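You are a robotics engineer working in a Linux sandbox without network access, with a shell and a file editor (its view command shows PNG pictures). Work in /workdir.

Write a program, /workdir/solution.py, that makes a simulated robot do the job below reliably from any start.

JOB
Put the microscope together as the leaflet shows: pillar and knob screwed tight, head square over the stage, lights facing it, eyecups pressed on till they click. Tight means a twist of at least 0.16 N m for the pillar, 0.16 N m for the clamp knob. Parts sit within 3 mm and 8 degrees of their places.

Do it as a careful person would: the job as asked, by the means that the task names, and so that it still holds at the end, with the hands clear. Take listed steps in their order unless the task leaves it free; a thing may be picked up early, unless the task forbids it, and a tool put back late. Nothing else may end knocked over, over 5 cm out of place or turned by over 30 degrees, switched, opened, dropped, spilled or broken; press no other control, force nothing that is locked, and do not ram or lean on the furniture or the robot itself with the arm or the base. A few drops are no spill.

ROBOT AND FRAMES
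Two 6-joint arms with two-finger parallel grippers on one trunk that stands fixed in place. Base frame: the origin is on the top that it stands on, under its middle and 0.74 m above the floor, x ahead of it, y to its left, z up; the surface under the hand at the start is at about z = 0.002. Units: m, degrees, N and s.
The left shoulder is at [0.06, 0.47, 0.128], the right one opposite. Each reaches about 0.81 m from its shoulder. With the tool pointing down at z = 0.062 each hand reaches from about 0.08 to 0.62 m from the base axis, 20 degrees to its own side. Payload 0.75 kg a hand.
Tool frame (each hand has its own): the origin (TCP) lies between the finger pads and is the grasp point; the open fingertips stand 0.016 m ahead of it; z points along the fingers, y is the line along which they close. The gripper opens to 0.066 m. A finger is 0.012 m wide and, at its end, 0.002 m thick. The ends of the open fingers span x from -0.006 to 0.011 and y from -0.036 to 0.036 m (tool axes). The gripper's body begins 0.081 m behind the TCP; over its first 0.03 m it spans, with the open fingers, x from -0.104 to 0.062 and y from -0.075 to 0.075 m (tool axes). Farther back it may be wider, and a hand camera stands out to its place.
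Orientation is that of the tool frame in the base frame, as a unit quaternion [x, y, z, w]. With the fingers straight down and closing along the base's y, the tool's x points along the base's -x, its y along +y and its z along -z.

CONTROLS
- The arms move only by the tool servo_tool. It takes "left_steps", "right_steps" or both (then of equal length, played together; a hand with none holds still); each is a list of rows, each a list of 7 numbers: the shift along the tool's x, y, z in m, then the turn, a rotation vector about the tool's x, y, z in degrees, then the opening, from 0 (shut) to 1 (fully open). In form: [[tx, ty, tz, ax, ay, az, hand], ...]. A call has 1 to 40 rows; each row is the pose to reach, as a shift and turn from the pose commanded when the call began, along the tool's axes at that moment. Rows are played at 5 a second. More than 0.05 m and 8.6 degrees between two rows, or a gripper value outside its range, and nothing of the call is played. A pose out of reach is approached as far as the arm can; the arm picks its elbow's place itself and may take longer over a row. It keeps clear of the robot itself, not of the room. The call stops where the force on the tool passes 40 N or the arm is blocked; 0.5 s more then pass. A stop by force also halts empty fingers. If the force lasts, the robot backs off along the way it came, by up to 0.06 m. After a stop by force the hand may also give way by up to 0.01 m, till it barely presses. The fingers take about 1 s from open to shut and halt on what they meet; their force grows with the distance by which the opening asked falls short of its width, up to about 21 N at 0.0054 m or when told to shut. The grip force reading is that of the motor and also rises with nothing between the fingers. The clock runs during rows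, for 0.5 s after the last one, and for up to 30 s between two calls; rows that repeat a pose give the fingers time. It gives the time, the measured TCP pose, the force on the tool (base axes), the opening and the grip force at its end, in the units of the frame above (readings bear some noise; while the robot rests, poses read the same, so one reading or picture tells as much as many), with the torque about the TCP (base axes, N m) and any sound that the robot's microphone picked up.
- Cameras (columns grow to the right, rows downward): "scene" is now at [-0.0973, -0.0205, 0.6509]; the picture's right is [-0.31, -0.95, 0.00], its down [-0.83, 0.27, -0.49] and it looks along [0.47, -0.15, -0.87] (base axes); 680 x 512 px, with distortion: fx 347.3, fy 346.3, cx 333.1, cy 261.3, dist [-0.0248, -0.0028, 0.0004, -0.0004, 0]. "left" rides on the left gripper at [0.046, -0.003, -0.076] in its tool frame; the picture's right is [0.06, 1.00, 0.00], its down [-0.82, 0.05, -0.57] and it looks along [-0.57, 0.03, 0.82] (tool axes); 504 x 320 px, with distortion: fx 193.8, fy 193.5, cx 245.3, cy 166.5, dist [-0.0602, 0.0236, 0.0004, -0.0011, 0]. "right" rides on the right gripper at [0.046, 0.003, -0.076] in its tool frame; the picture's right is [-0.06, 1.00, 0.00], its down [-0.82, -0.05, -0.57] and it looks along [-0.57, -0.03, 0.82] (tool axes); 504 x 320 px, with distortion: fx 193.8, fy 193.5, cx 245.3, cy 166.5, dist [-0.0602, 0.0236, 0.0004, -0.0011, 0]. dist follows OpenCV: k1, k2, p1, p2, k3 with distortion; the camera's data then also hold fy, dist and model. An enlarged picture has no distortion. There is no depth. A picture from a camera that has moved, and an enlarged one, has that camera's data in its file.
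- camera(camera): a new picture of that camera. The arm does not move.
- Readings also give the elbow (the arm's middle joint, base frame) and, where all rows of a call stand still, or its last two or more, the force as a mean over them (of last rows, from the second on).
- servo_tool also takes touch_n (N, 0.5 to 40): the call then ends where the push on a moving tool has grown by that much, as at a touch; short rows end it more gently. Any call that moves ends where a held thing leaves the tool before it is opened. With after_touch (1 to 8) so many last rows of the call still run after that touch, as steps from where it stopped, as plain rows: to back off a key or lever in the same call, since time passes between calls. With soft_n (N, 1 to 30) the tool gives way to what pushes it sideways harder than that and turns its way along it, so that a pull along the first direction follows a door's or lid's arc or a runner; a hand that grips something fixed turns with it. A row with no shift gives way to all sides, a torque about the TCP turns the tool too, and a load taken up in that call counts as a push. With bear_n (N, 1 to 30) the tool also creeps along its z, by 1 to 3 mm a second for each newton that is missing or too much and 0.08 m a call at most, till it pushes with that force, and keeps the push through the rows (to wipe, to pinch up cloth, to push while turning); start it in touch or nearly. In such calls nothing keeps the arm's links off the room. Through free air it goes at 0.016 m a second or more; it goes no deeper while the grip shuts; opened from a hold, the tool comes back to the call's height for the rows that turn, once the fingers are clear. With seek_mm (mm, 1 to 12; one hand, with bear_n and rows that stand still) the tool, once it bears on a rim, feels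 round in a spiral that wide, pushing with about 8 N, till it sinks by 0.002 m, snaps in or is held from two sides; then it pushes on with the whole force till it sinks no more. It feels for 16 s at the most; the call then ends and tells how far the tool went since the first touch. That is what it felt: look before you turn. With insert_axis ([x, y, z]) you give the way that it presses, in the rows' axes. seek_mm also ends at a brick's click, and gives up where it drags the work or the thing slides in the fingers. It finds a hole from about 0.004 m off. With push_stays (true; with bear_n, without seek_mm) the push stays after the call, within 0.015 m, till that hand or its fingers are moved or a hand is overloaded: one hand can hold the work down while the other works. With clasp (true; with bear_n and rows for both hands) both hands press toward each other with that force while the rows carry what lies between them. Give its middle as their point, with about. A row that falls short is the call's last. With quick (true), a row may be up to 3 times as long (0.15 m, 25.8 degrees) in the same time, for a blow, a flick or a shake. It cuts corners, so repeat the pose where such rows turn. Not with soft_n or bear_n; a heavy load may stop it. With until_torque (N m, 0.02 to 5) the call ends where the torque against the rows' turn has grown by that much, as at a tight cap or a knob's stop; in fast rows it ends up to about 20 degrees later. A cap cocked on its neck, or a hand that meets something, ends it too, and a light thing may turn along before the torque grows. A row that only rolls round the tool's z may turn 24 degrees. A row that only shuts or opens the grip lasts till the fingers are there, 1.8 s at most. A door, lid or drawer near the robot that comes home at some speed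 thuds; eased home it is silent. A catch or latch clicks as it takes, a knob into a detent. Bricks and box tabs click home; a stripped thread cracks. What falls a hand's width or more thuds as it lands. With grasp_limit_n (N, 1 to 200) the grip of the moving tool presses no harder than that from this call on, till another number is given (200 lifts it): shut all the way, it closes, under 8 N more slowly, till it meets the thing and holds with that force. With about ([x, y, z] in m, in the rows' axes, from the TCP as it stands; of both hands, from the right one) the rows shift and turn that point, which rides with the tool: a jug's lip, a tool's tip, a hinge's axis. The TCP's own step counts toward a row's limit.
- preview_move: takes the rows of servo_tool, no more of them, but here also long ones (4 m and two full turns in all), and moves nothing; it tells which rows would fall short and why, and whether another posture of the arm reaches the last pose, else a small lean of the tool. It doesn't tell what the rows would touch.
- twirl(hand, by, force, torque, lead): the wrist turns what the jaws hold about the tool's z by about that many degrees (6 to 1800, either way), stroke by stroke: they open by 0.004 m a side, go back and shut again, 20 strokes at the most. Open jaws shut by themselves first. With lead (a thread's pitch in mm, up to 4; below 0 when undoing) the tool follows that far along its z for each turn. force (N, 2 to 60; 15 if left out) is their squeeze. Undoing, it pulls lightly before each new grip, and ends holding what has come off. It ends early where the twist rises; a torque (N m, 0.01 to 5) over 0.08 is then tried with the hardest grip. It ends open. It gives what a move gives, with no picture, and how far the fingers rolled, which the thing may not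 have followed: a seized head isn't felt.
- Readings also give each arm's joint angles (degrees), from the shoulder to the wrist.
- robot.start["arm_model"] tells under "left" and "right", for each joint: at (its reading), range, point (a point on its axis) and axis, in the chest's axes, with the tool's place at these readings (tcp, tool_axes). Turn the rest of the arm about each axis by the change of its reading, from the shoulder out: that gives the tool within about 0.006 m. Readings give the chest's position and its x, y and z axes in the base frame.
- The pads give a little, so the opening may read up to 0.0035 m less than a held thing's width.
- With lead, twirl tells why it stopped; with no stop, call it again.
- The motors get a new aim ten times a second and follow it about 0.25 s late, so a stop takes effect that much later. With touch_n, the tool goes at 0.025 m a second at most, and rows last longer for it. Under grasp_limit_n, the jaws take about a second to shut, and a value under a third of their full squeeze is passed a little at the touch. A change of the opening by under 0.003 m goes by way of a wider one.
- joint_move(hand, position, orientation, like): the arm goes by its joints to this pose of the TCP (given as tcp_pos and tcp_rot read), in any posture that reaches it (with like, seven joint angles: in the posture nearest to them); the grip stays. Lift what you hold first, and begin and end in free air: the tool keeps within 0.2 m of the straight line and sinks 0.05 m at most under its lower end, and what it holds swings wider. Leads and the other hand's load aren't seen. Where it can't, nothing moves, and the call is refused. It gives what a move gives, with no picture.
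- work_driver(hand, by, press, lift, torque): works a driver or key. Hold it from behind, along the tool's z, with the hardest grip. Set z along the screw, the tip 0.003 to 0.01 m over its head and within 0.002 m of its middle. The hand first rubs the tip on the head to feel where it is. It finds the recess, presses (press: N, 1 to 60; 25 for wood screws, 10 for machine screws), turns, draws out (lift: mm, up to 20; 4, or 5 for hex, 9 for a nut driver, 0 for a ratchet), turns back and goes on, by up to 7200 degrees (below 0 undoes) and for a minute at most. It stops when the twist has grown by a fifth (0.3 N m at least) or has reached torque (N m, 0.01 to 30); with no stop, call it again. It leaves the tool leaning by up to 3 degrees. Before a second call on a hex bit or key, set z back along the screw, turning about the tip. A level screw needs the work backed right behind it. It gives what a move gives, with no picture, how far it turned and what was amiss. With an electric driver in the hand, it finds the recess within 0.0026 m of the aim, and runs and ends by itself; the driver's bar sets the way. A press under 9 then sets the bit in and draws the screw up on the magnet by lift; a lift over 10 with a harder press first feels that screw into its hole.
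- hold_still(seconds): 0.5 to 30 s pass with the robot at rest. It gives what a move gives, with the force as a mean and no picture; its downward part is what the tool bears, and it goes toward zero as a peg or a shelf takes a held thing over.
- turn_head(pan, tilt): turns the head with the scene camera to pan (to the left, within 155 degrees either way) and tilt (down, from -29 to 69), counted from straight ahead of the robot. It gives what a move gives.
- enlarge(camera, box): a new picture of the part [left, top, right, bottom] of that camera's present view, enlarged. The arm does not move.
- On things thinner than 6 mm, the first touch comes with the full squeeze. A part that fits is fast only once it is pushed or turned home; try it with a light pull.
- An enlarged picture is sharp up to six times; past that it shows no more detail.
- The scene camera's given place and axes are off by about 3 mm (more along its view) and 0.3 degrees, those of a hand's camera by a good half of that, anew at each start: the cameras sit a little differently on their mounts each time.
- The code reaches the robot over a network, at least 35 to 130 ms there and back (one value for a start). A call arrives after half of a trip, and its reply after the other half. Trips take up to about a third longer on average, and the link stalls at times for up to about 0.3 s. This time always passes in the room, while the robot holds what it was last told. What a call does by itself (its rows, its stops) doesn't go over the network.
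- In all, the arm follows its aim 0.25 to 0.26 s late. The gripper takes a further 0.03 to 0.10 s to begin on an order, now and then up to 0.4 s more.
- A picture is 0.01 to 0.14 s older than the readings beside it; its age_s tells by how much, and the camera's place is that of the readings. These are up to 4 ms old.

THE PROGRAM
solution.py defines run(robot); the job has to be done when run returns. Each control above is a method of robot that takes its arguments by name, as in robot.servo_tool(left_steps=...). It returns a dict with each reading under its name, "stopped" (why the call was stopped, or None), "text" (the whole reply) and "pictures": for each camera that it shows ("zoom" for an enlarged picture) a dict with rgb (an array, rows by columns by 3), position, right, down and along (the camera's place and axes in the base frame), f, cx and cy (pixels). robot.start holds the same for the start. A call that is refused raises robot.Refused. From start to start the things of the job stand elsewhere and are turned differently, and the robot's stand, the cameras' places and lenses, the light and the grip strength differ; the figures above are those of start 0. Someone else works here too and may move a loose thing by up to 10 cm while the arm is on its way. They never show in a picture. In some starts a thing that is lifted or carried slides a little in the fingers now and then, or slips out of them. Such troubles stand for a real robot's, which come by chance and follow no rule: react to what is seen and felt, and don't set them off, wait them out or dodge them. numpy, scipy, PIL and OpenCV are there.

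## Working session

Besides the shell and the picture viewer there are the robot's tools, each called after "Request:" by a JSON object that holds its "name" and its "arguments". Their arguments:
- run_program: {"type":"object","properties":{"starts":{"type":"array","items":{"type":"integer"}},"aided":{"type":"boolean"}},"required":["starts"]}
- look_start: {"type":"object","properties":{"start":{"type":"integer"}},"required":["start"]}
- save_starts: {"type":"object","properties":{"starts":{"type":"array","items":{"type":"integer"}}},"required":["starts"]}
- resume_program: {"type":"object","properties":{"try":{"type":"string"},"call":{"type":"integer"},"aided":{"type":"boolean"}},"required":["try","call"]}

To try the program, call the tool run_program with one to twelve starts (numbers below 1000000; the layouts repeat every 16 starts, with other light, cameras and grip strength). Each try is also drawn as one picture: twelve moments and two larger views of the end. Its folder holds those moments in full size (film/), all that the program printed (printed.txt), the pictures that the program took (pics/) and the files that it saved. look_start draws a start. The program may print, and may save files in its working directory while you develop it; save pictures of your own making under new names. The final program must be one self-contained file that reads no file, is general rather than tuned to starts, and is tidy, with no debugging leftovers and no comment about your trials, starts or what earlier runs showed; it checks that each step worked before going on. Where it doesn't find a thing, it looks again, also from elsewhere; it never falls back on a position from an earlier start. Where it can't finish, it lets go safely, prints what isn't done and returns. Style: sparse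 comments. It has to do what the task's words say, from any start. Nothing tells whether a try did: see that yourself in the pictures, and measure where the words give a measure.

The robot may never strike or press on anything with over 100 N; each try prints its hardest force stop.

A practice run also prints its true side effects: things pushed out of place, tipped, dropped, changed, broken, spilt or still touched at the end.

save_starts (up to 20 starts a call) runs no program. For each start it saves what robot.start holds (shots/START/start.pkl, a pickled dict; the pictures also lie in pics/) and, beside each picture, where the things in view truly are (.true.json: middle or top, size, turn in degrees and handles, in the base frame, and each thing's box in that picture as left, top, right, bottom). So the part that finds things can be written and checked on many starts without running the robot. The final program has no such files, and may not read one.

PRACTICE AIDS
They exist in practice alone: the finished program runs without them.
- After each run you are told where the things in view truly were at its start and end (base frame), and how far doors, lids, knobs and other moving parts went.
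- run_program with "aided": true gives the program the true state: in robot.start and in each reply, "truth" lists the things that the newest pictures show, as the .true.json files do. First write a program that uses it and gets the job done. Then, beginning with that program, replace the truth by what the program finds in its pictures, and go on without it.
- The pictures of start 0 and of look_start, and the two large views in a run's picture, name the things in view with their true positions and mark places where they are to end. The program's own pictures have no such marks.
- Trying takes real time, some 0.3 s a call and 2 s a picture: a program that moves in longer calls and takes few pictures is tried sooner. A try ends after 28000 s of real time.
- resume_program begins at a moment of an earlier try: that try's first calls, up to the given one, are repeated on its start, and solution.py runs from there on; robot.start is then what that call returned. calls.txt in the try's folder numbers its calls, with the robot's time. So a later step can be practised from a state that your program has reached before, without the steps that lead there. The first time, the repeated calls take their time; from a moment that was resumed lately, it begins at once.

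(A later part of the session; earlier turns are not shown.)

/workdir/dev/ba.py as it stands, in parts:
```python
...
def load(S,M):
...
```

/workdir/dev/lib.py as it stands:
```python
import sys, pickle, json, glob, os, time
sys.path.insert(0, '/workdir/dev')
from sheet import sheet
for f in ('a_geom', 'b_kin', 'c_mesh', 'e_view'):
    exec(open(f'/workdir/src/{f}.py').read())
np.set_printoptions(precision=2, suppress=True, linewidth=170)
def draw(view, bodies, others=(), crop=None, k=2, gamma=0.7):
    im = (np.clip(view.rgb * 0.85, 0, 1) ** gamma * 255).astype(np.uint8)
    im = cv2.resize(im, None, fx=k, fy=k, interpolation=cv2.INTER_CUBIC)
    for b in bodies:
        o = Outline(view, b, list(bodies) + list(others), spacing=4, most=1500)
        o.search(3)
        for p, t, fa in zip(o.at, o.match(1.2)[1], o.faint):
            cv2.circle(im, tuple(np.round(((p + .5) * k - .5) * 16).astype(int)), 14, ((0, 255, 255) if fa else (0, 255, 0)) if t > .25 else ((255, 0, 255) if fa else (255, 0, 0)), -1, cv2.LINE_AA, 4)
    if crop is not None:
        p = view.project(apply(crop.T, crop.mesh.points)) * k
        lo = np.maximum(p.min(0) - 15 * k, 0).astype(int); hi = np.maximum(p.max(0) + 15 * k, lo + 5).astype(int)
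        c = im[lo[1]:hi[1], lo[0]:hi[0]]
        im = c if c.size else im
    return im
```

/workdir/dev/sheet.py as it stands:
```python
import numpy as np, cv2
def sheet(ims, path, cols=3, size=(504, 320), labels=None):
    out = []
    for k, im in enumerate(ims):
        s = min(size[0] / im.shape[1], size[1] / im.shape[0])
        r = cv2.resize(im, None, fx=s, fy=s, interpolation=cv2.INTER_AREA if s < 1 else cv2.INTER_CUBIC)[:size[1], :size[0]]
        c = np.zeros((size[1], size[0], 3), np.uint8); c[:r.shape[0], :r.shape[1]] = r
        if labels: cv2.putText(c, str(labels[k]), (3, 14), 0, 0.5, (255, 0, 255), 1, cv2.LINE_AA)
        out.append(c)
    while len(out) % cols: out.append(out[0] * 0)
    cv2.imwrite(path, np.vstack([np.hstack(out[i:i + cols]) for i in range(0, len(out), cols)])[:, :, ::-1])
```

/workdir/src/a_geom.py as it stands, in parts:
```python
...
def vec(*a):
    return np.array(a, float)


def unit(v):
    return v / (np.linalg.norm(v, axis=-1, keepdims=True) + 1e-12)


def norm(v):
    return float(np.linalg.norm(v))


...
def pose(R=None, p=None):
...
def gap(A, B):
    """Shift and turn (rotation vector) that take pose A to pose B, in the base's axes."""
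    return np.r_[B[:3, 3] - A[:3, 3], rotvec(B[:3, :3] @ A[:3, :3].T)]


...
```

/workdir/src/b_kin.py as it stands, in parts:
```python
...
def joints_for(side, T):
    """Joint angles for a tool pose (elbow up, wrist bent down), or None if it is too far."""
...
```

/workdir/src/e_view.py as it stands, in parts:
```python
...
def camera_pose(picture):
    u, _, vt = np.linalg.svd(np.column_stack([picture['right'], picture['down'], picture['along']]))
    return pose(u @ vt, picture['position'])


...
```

```bash
cd /workdir && cat > /tmp/e.py <<'E'
exec(open('/workdir/dev/lib.py').read())
for s in (0,9):
    log=pickle.load(open(f'/workdir/runs/007_start{s}/data.pkl','rb'))
    pq=None; rows=[]
    for kind,T,r in log:
        M=pose(Rotation.from_quat(r['right_tcp_rot']).as_matrix(),r['right_tcp_pos'])
        qc=joints_for('right',T); qm=joints_for('right',M)
        if pq is None: pq=qc; pm=qm
        rows.append((kind,qc-pq,qm-pm,qc-qm,gap(T,M)[:3]*1000, r['time_s'])); pq=qc; pm=qm
    if s==0:
        for k,dc,dm,lag,g,t in rows[:34]: print(k[0],t,'dcmd',np.round(dc,1),'lag',np.round(lag,2),'err',np.round(g,1))
    R=[x for x in rows if x[0]=='servo']
    dc=np.array([x[1] for x in R]); lag=np.array([x[3] for x in R])
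    for j in range(6):
        print(s,j,'pos',lag[dc[:,j]>1,j].mean().round(2),lag[dc[:,j]>1,j].std().round(2),'neg',lag[dc[:,j]<-1,j].mean().round(2),lag[dc[:,j]<-1,j].std().round(2))
E
python /tmp/e.py
```

```text
j 1.2 dcmd [0. 0. 0. 0. 0. 0.] lag [ 0.2  -0.14 -0.04  0.06 -0.22 -0.55] err [ 0.4 -1.4 -1. ]
h 2.8 dcmd [0. 0. 0. 0. 0. 0.] lag [ 0.18 -0.18 -0.17  0.17 -0.1  -0.42] err [ 0.6 -1.6 -1.9]
h 4.4 dcmd [0. 0. 0. 0. 0. 0.] lag [ 0.18 -0.16 -0.25  0.17 -0.04 -0.42] err [ 0.5 -1.7 -2.2]
h 6.0 dcmd [0. 0. 0. 0. 0. 0.] lag [ 0.2  -0.2  -0.27  0.01 -0.04 -0.18] err [ 0.2 -1.4 -2.5]
s 7.2 dcmd [ 0.1  0.4 -0.4 -0.1  0.4  0. ] lag [ 0.33  0.05 -0.73 -0.09  0.38 -0.13] err [-0.  -2.1 -3.5]
h 8.8 dcmd [0. 0. 0. 0. 0. 0.] lag [ 0.28 -0.03 -0.66 -0.04  0.24 -0.18] err [-0.1 -2.1 -3.6]
s 10.0 dcmd [ 0.3 -0.1 -0.1  0.1  0.1  0. ] lag [ 0.37 -0.31 -0.8  -0.04 -0.03 -0.17] err [-0.5 -3.2 -5.8]
s 11.2 dcmd [ 0.  -1.8  2.8  0.9 -1.9  0.7] lag [ 0.1  -1.01 -0.08  0.19 -0.11  0.16] err [ 1.5 -0.3 -5.8]
s 12.4 dcmd [-0.6  0.7 -0.8  2.5  4.9 -4.6] lag [-0.35 -0.32 -0.89  0.27  0.09 -0.47] err [-2.5 -1.3 -6.1]
h 13.9 dcmd [0. 0. 0. 0. 0. 0.] lag [-0.28 -0.29 -0.88  0.17  0.1  -0.4 ] err [-2.5 -1.3 -5.9]
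s 15.1 dcmd [ 0.1 -0.5  0.6 -0.   0.   0.1] lag [-0.15 -0.83 -0.27  0.14  0.12 -0.31] err [ 0.2  0.6 -5.6]
s 16.3 dcmd [-2.   0.1  0.2  1.  -0.6 -2.5] lag [-0.31 -0.73 -0.24  0.34  0.08 -0.31] err [-0.   0.6 -5. ]
s 17.5 dcmd [-0.1 -3.8  3.  -2.8 -2.4  2.6] lag [-0.24 -1.23  0.17 -0.04 -0.22  0.33] err [ 0.4  2.2 -5.2]
h 19.1 dcmd [0. 0. 0. 0. 0. 0.] lag [-0.22 -1.11  0.05 -0.04 -0.22  0.35] err [-0.   1.7 -5.2]
s 20.3 dcmd [-2.3 -1.2  1.4 -0.1 -0.6  0.3] lag [-0.14 -0.81 -0.12 -0.12 -0.11  0.15] err [-0.5  1.1 -4.5]
s 21.5 dcmd [ 0.1  0.3 -0.4 -0.   0.3  0.2] lag [-0.01 -0.43 -0.56 -0.12 -0.1   0.24] err [-1.6 -0.8 -5. ]
s 22.8 dcmd [-0.5 -0.4 -0.1 -0.5  0.  -0.3] lag [-0.15 -0.88 -0.61 -0.29 -0.27 -0.07] err [-2.6  0.1 -7.4]
h 24.4 dcmd [0. 0. 0. 0. 0. 0.] lag [-0.23 -0.82 -0.62 -0.1  -0.15 -0.05] err [-2.2  0.1 -7.2]
s 25.6 dcmd [ 2.8  3.6 -1.5 -1.6 -0.3  3.5] lag [ 0.37 -0.31 -0.89 -0.24 -0.13  0.32] err [-1.9 -3.2 -6.1]
s 26.9 dcmd [-0.6  6.  -0.3  4.3 -3.3 -0.6] lag [-0.31 -0.08 -1.16  0.38  0.03 -0.35] err [-3.9 -3.2 -6.1]
s 28.1 dcmd [ 0.1 -0.1  0.1  0.1 -0.2  0.4] lag [-0.13 -0.32 -0.91  0.12  0.11  0.05] err [-2.7 -2.1 -6.2]
h 29.7 dcmd [0. 0. 0. 0. 0. 0.] lag [-0.12 -0.35 -0.85  0.12  0.08  0.06] err [-2.5 -2.  -6.1]
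s 30.9 dcmd [ 0.2 -0.8  0.4 -0.5 -0.4  1. ] lag [ 0.11 -1.09 -0.53 -0.42 -0.09  0.69] err [-1.8 -0.5 -8.3]
s 32.0 dcmd [ 0.1  1.9 -3.  -0.4  0.9 -1.7] lag [ 0.16 -0.25 -1.12 -0.18  0.04 -0.28] err [-3.1 -3.2 -6.9]
s 33.4 dcmd [-2.3  3.9 -5.8  1.7  4.5  6.3] lag [-0.32 -0.28 -1.09  0.18  0.2   0.34] err [-3.5 -1.4 -7. ]
h 34.9 dcmd [0. 0. 0. 0. 0. 0.] lag [-0.08 -0.43 -0.86  0.04  0.06  0.33] err [-2.4 -1.6 -6.7]
s 36.1 dcmd [ 0.  -0.1  0.3 -0.  -0.4 -0.2] lag [-0.06 -0.52 -0.46  0.04 -0.27  0.15] err [-1.9 -1.3 -5.1]
s 37.3 dcmd [ 0.3 -0.3 -0.4 -0.1  0.   1.3] lag [ 0.36 -0.76 -0.89  0.03 -0.    0.56] err [-0.6 -3.4 -8.8]
s 38.5 dcmd [-0.8 -0.1  0.  -1.6 -1.6 -5.7] lag [-0.33 -0.87 -0.82  0.01  0.02 -0.59] err [-3.1 -0.1 -9.2]
h 40.1 dcmd [0. 0. 0. 0. 0. 0.] lag [-0.39 -0.86 -0.78  0.15  0.05 -0.7 ] err [-2.8 -0.1 -9. ]
s 41.3 dcmd [ 2.1 -4.7  6.7 -2.1 -7.2 -2.3] lag [ 0.5  -1.16 -0.   -0.23 -0.17 -0.06] err [ 1.9 -1.2 -6.8]
s 42.5 dcmd [-0.6  0.3  0.2  0.5 -0.1 -0.5] lag [-0.32 -0.92 -0.04  0.33 -0.11 -0.41] err [-0.3  0.8 -5.6]
s 43.7 dcmd [ 0.9 -0.2  0.7 -0.4 -0.5  0.6] lag [ 0.32 -1.05 -0.1   0.01 -0.04  0.19] err [ 1.6 -1.1 -6.6]
h 45.3 dcmd [0. 0. 0. 0. 0. 0.] lag [ 0.31 -1.01 -0.16  0.01 -0.01  0.18] err [ 1.4 -1.2 -6.7]
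0 0 pos 0.38 0.06 neg -0.32 0.09
0 1 pos -0.16 0.13 neg -1.11 0.16
0 2 pos 0.01 0.12 neg -1.17 0.13
0 3 pos 0.46 0.19 neg -0.0 0.15
0 4 pos 0.22 0.15 neg -0.15 0.14
0 5 pos 0.37 0.15 neg -0.34 0.21
9 0 pos 0.4 0.13 neg -0.34 0.08
9 1 pos -0.15 0.11 neg -1.21 0.14
9 2 pos 0.07 0.14 neg -1.1 0.16
9 3 pos 0.49 0.2 neg -0.04 0.15
9 4 pos 0.13 0.15 neg -0.21 0.17
9 5 pos 0.39 0.15 neg -0.4 0.18
```

```bash
cd /workdir && cat > /tmp/e.py <<'E'
exec(open('/workdir/dev/lib.py').read())
ims=[]
for s in (0,2,6,12):
    D=pickle.load(open(glob.glob(f'/workdir/runs/00[56]_start{s}/data.pkl')[0],'rb'))
    ims.append(D['scene']['rgb'])
    print(s,D['scene']['position'],[t['name'] for t in D['truth']][12:], D['tiles'][4]['f'])
sheet(ims,'/tmp/a.png',2,(780,590))
t=json.load(open('/workdir/shots/0/pics/000_scene.true.json')) if os.path.exists('/workdir/shots/0/pics/000_scene.true.json') else None
print([ (x['name'],x.get('centre'),x.get('size')) for x in (t if isinstance(t,list) else t['things'])][12:] if t else os.listdir('/workdir/shots/0/pics'))
E
python /tmp/e.py
```

```text
0 [-0.09 -0.03  0.66] ['keypad', 'display', 'ribbed parts mat', 'black patch lead'] 1360.2
2 [-0.09 -0.03  0.66] ['keypad', 'display', 'black patch lead', 'red patch lead'] 1341.0
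6 [-0.09 -0.03  0.66] ['keypad', 'display', 'ribbed parts mat', 'black patch lead'] 1348.8
12 [-0.09 -0.03  0.66] ['display', 'keypad', 'ribbed parts mat', 'circuit board'] 1355.3
[('keypad', [0.308, 0.54, 0.015], [0.05, 0.047, 0.005]), ('back cover', [0.452, 0.34, 0.008], [0.054, 0.128, 0.012]), ('earpiece', [0.354, 0.311, 0.015], [0.015, 0.007, 0.003]), ('display', [0.308, 0.62, 0.015], [0.043, 0.059, 0.003])]
```

View /tmp/a.png

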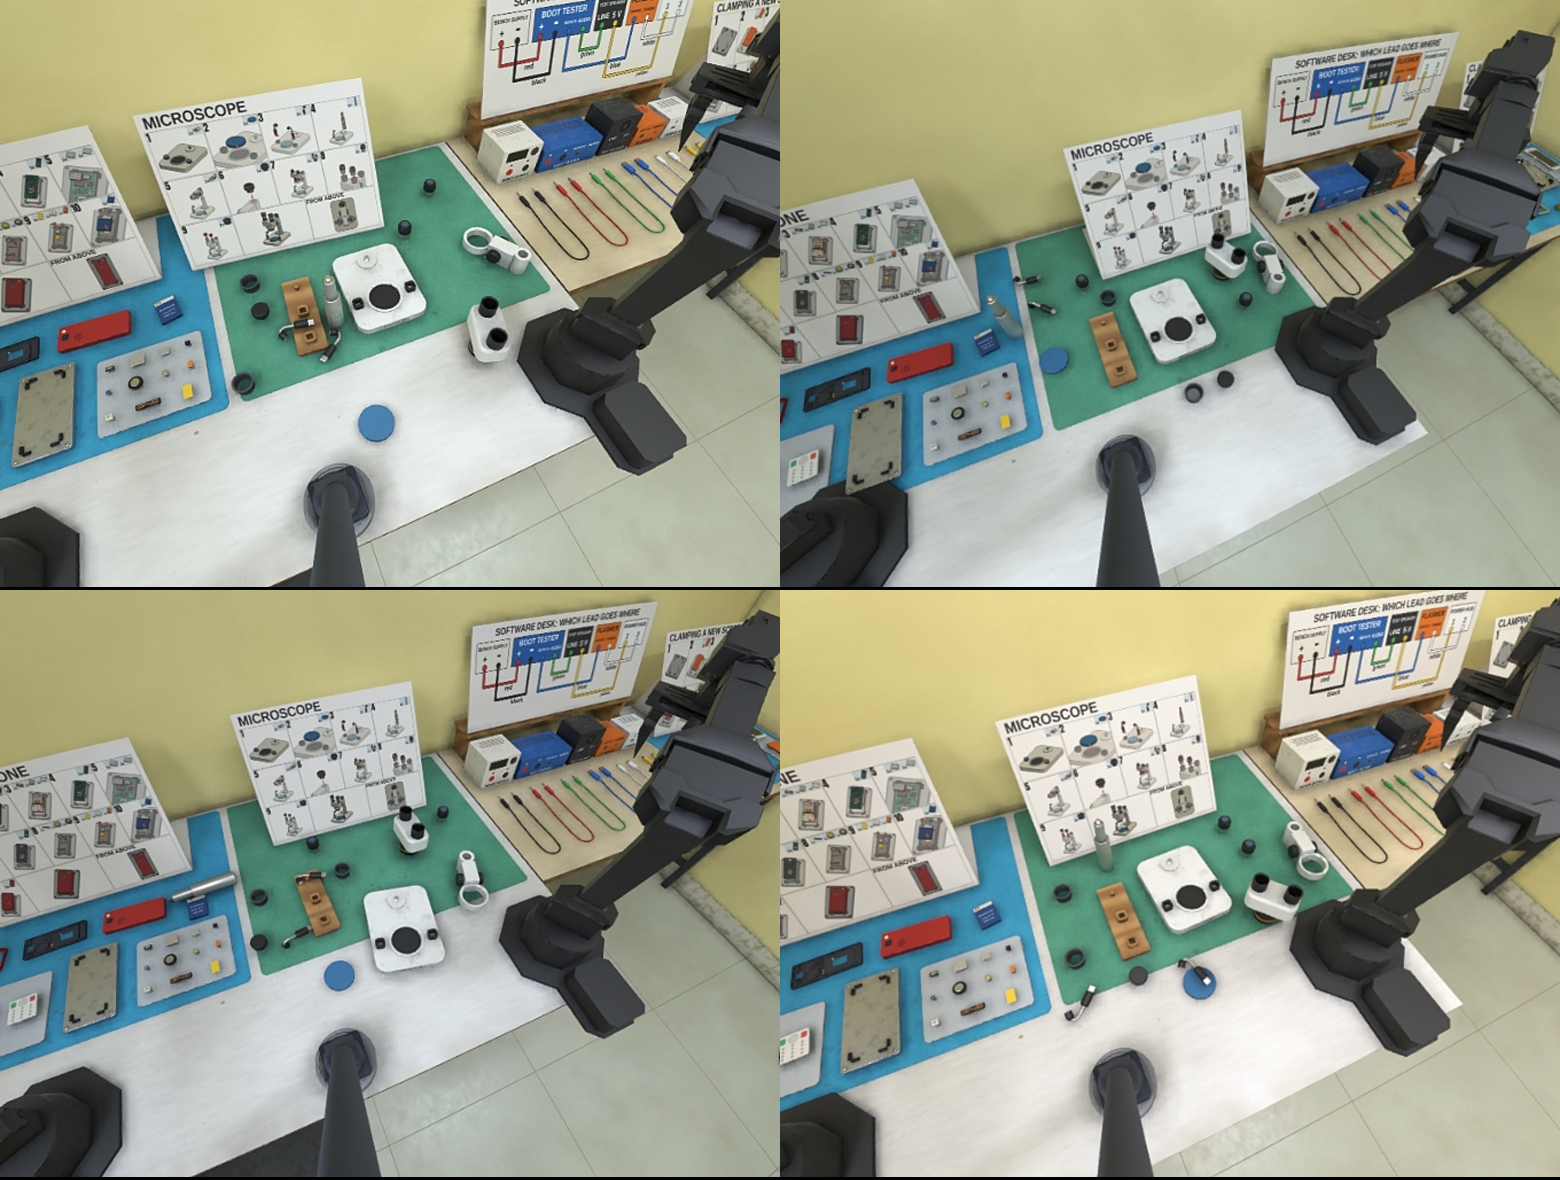

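```bash
cd /workdir && cat > /tmp/e.py <<'E'
exec(open('/workdir/dev/lib.py').read())
def nadir(pics, box=(0.02,0.70,-0.62,0.30), res=1000):
    eye=vec(*pics[0]['position'])
    W,H=int((box[3]-box[2])*res),int((box[1]-box[0])*res)
    out=np.zeros((H,W,3),np.uint8)
    for p in pics:
        C=camera_pose(p); rgb=p['rgb']
        K=np.array([[p['f'],0,p['cx']],[0,p['f'],p['cy']],[0,0,1]])
        if p.get('dist') is not None: rgb=cv2.undistort(rgb,K,np.array(p['dist'],float))
        A=np.array([[0,-1/res,box[1]-eye[0]],[-1/res,0,box[3]-eye[1]],[0,0,0.002-eye[2]]])
        Hm=K@C[:3,:3].T@A
        w=cv2.warpPerspective(rgb,Hm,(W,H),flags=cv2.INTER_LINEAR|cv2.WARP_INVERSE_MAP)
        m=cv2.warpPerspective(np.full(rgb.shape[:2],255,np.uint8),Hm,(W,H),flags=cv2.INTER_LINEAR|cv2.WARP_INVERSE_MAP)==255
        out[m]=w[m]
    return out
ims=[]
for s in (1,7,8,13,14,15):
    D=pickle.load(open(glob.glob(f'/workdir/runs/00[56]_start{s}/data.pkl')[0],'rb'))
    ims.append(nadir([D['scene']]+D['tiles']))
sheet(ims,'/tmp/a.png',2,(920,680))
E
python /tmp/e.py
```

```text
(no output)
```

View /tmp/a.png

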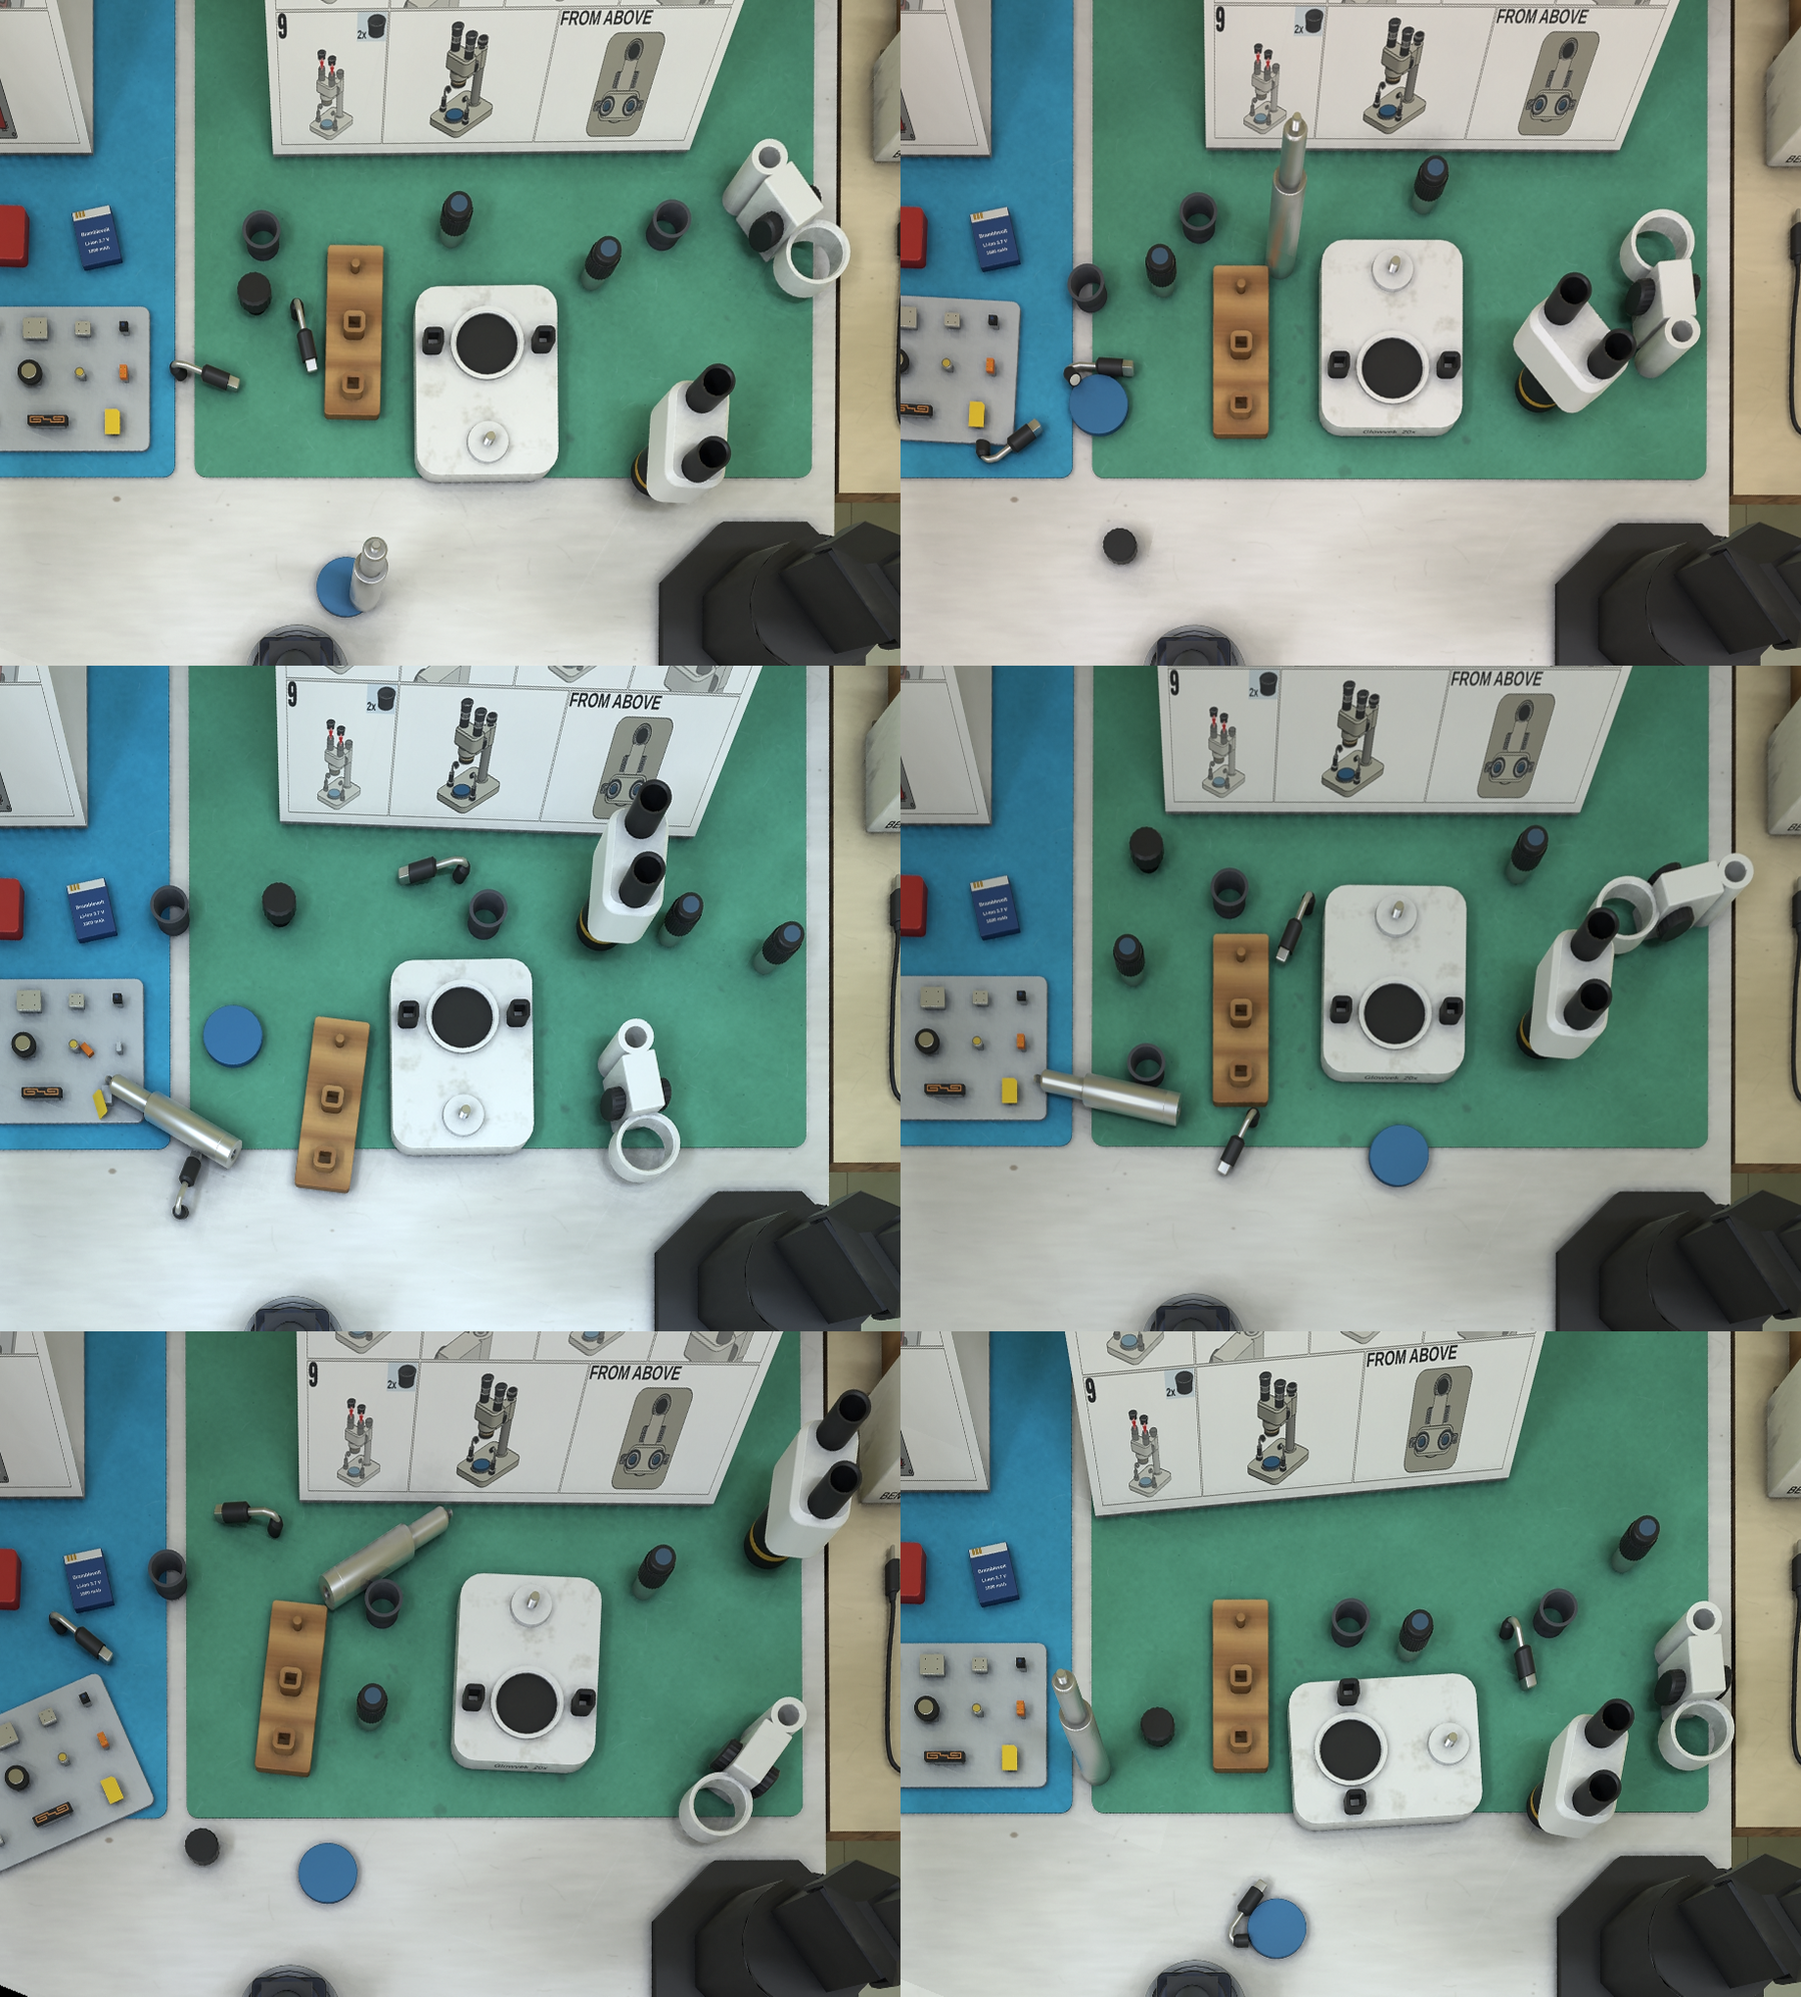

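```bash
cd /workdir && cat > /tmp/e.py <<'E'
exec(open('/workdir/dev/lib.py').read())
P,sets=pickle.load(open('/workdir/dev/ba.pkl','rb'))
for S in sets:
    s=S['file'].split('start')[1].split('/')[0]
    print(s,' | '.join(f"{k[0]} up={np.round(T[2,:3],2)} z={T[2,3]*1000:.0f}" for k,T,t in S['bodies'] if k=='light' or (k=='pillar' and t['tilt']>2) or (k=='plate' and t['tilt']>0)))
# leaflet corners, start 0
for s,px in ((0,[(191,269),(384,228),(361,78),(134,116)]),(6,[(266,846-590),(427,805-590),(411,682-590),(231,715-590)])):
    D=pickle.load(open(glob.glob(f'/workdir/runs/00[56]_start{s}/data.pkl')[0],'rb'))
    p=D['scene']; K=np.array([[p['f'],0,p['cx']],[0,p['f'],p['cy']],[0,0,1]])
    uv=cv2.undistortPoints(np.array(px,float)[:,None]*680/780,K,np.array(p['dist'],float))[:,0]
    C=camera_pose(p); d=np.c_[uv,np.ones(4)]@C[:3,:3].T; e=C[:3,3]
    a,b=[e+d[i]*(0.002-e[2])/d[i][2] for i in (0,1)]; u=unit(b-a)
    print(a,b,norm(b-a),[ (e+d[i]*((c-e)@u)/(d[i]@u)).round(3) for i,c in ((2,b),)])
D=pickle.load(open('/workdir/runs/004_start0/data.pkl','rb'))
ims=[]
for i,e in enumerate(D['log']):
    for n,p in zip(e['names'],e['pics']):
        if any(w in str(n) for w in ('socket','stud','rack','ring')): ims.append((i,n,p['rgb']))
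print([(i,n) for i,n,_ in ims][:40]); print(D['log'][1]['names'],D['log'][9]['names'])
E
python /tmp/e.py
```

```text
0 l up=[ 0.15  0.99 -0.03] z=11 | l up=[-0.55  0.83  0.01] z=20
9 l up=[-0.17 -0.98  0.1 ] z=7 | l up=[-0.07 -1.    0.03] z=9
0 l up=[ 0.1   0.99 -0.01] z=8 | l up=[-0.55  0.84  0.04] z=14
2 l up=[-0.94 -0.01  0.34] z=-1 | l up=[-0.16 -0.99  0.01] z=10
5 l up=[-0.89 -0.03  0.45] z=4 | l up=[-0.05  1.   -0.01] z=25
1 l up=[-0.94 -0.02  0.33] z=5 | l up=[-0.96 -0.07  0.29] z=7
10 l up=[ 0.78 -0.62 -0.05] z=18 | l up=[-0.95 -0.02  0.31] z=4
11 l up=[-0.3   0.94  0.13] z=16 | l up=[-0.08  1.    0.02] z=4
12 l up=[-0.62 -0.78 -0.03] z=22 | l up=[-0.46  0.89  0.05] z=9
13 l up=[-0.94  0.04  0.33] z=-6 | l up=[-0.94  0.03  0.35] z=4 | p up=[-0.03  0.03  1.  ] z=-3 | p up=[-0.99 -0.16  0.03] z=12
14 l up=[-0.95  0.01  0.31] z=6 | l up=[-0.94 -0.    0.34] z=-8 | p up=[-1.  0.  0.] z=15
15 l up=[-0.94 -0.04  0.33] z=3 | l up=[-0.06  1.    0.02] z=8
3 l up=[-0.96  0.02  0.28] z=6 | l up=[ 0.66 -0.68  0.3 ] z=-8 | p up=[-0.02 -0.02  1.  ] z=2
4 l up=[-0.06 -1.    0.01] z=9 | l up=[-0.96 -0.03  0.29] z=7
6 l up=[-0.9   0.4   0.16] z=20 | l up=[-0.95 -0.03  0.31] z=8 | p up=[-0.99  0.17  0.01] z=15
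7 l up=[-0.96  0.2   0.2 ] z=11 | l up=[-0.07 -1.   -0.  ] z=14
8 l up=[ 0.2  -0.96  0.21] z=14 | l up=[-0.95  0.01  0.31] z=6 | p up=[-0.47  0.88  0.01] z=17
[0.54 0.15 0.  ] [ 0.49 -0.27  0.  ] 0.42202752592896203 [array([ 0.66, -0.28,  0.26])]
[0.55 0.03 0.  ] [ 0.53 -0.41  0.  ] 0.4436048196276255 [array([ 0.69, -0.42,  0.26])]
[(0, 'focus bracket'), (1, 'focus bracket'), (2, 'focus bracket')]
['all', 'microscope base', 'focus bracket', 'eyepiece', 'pillar'] ['all']
```

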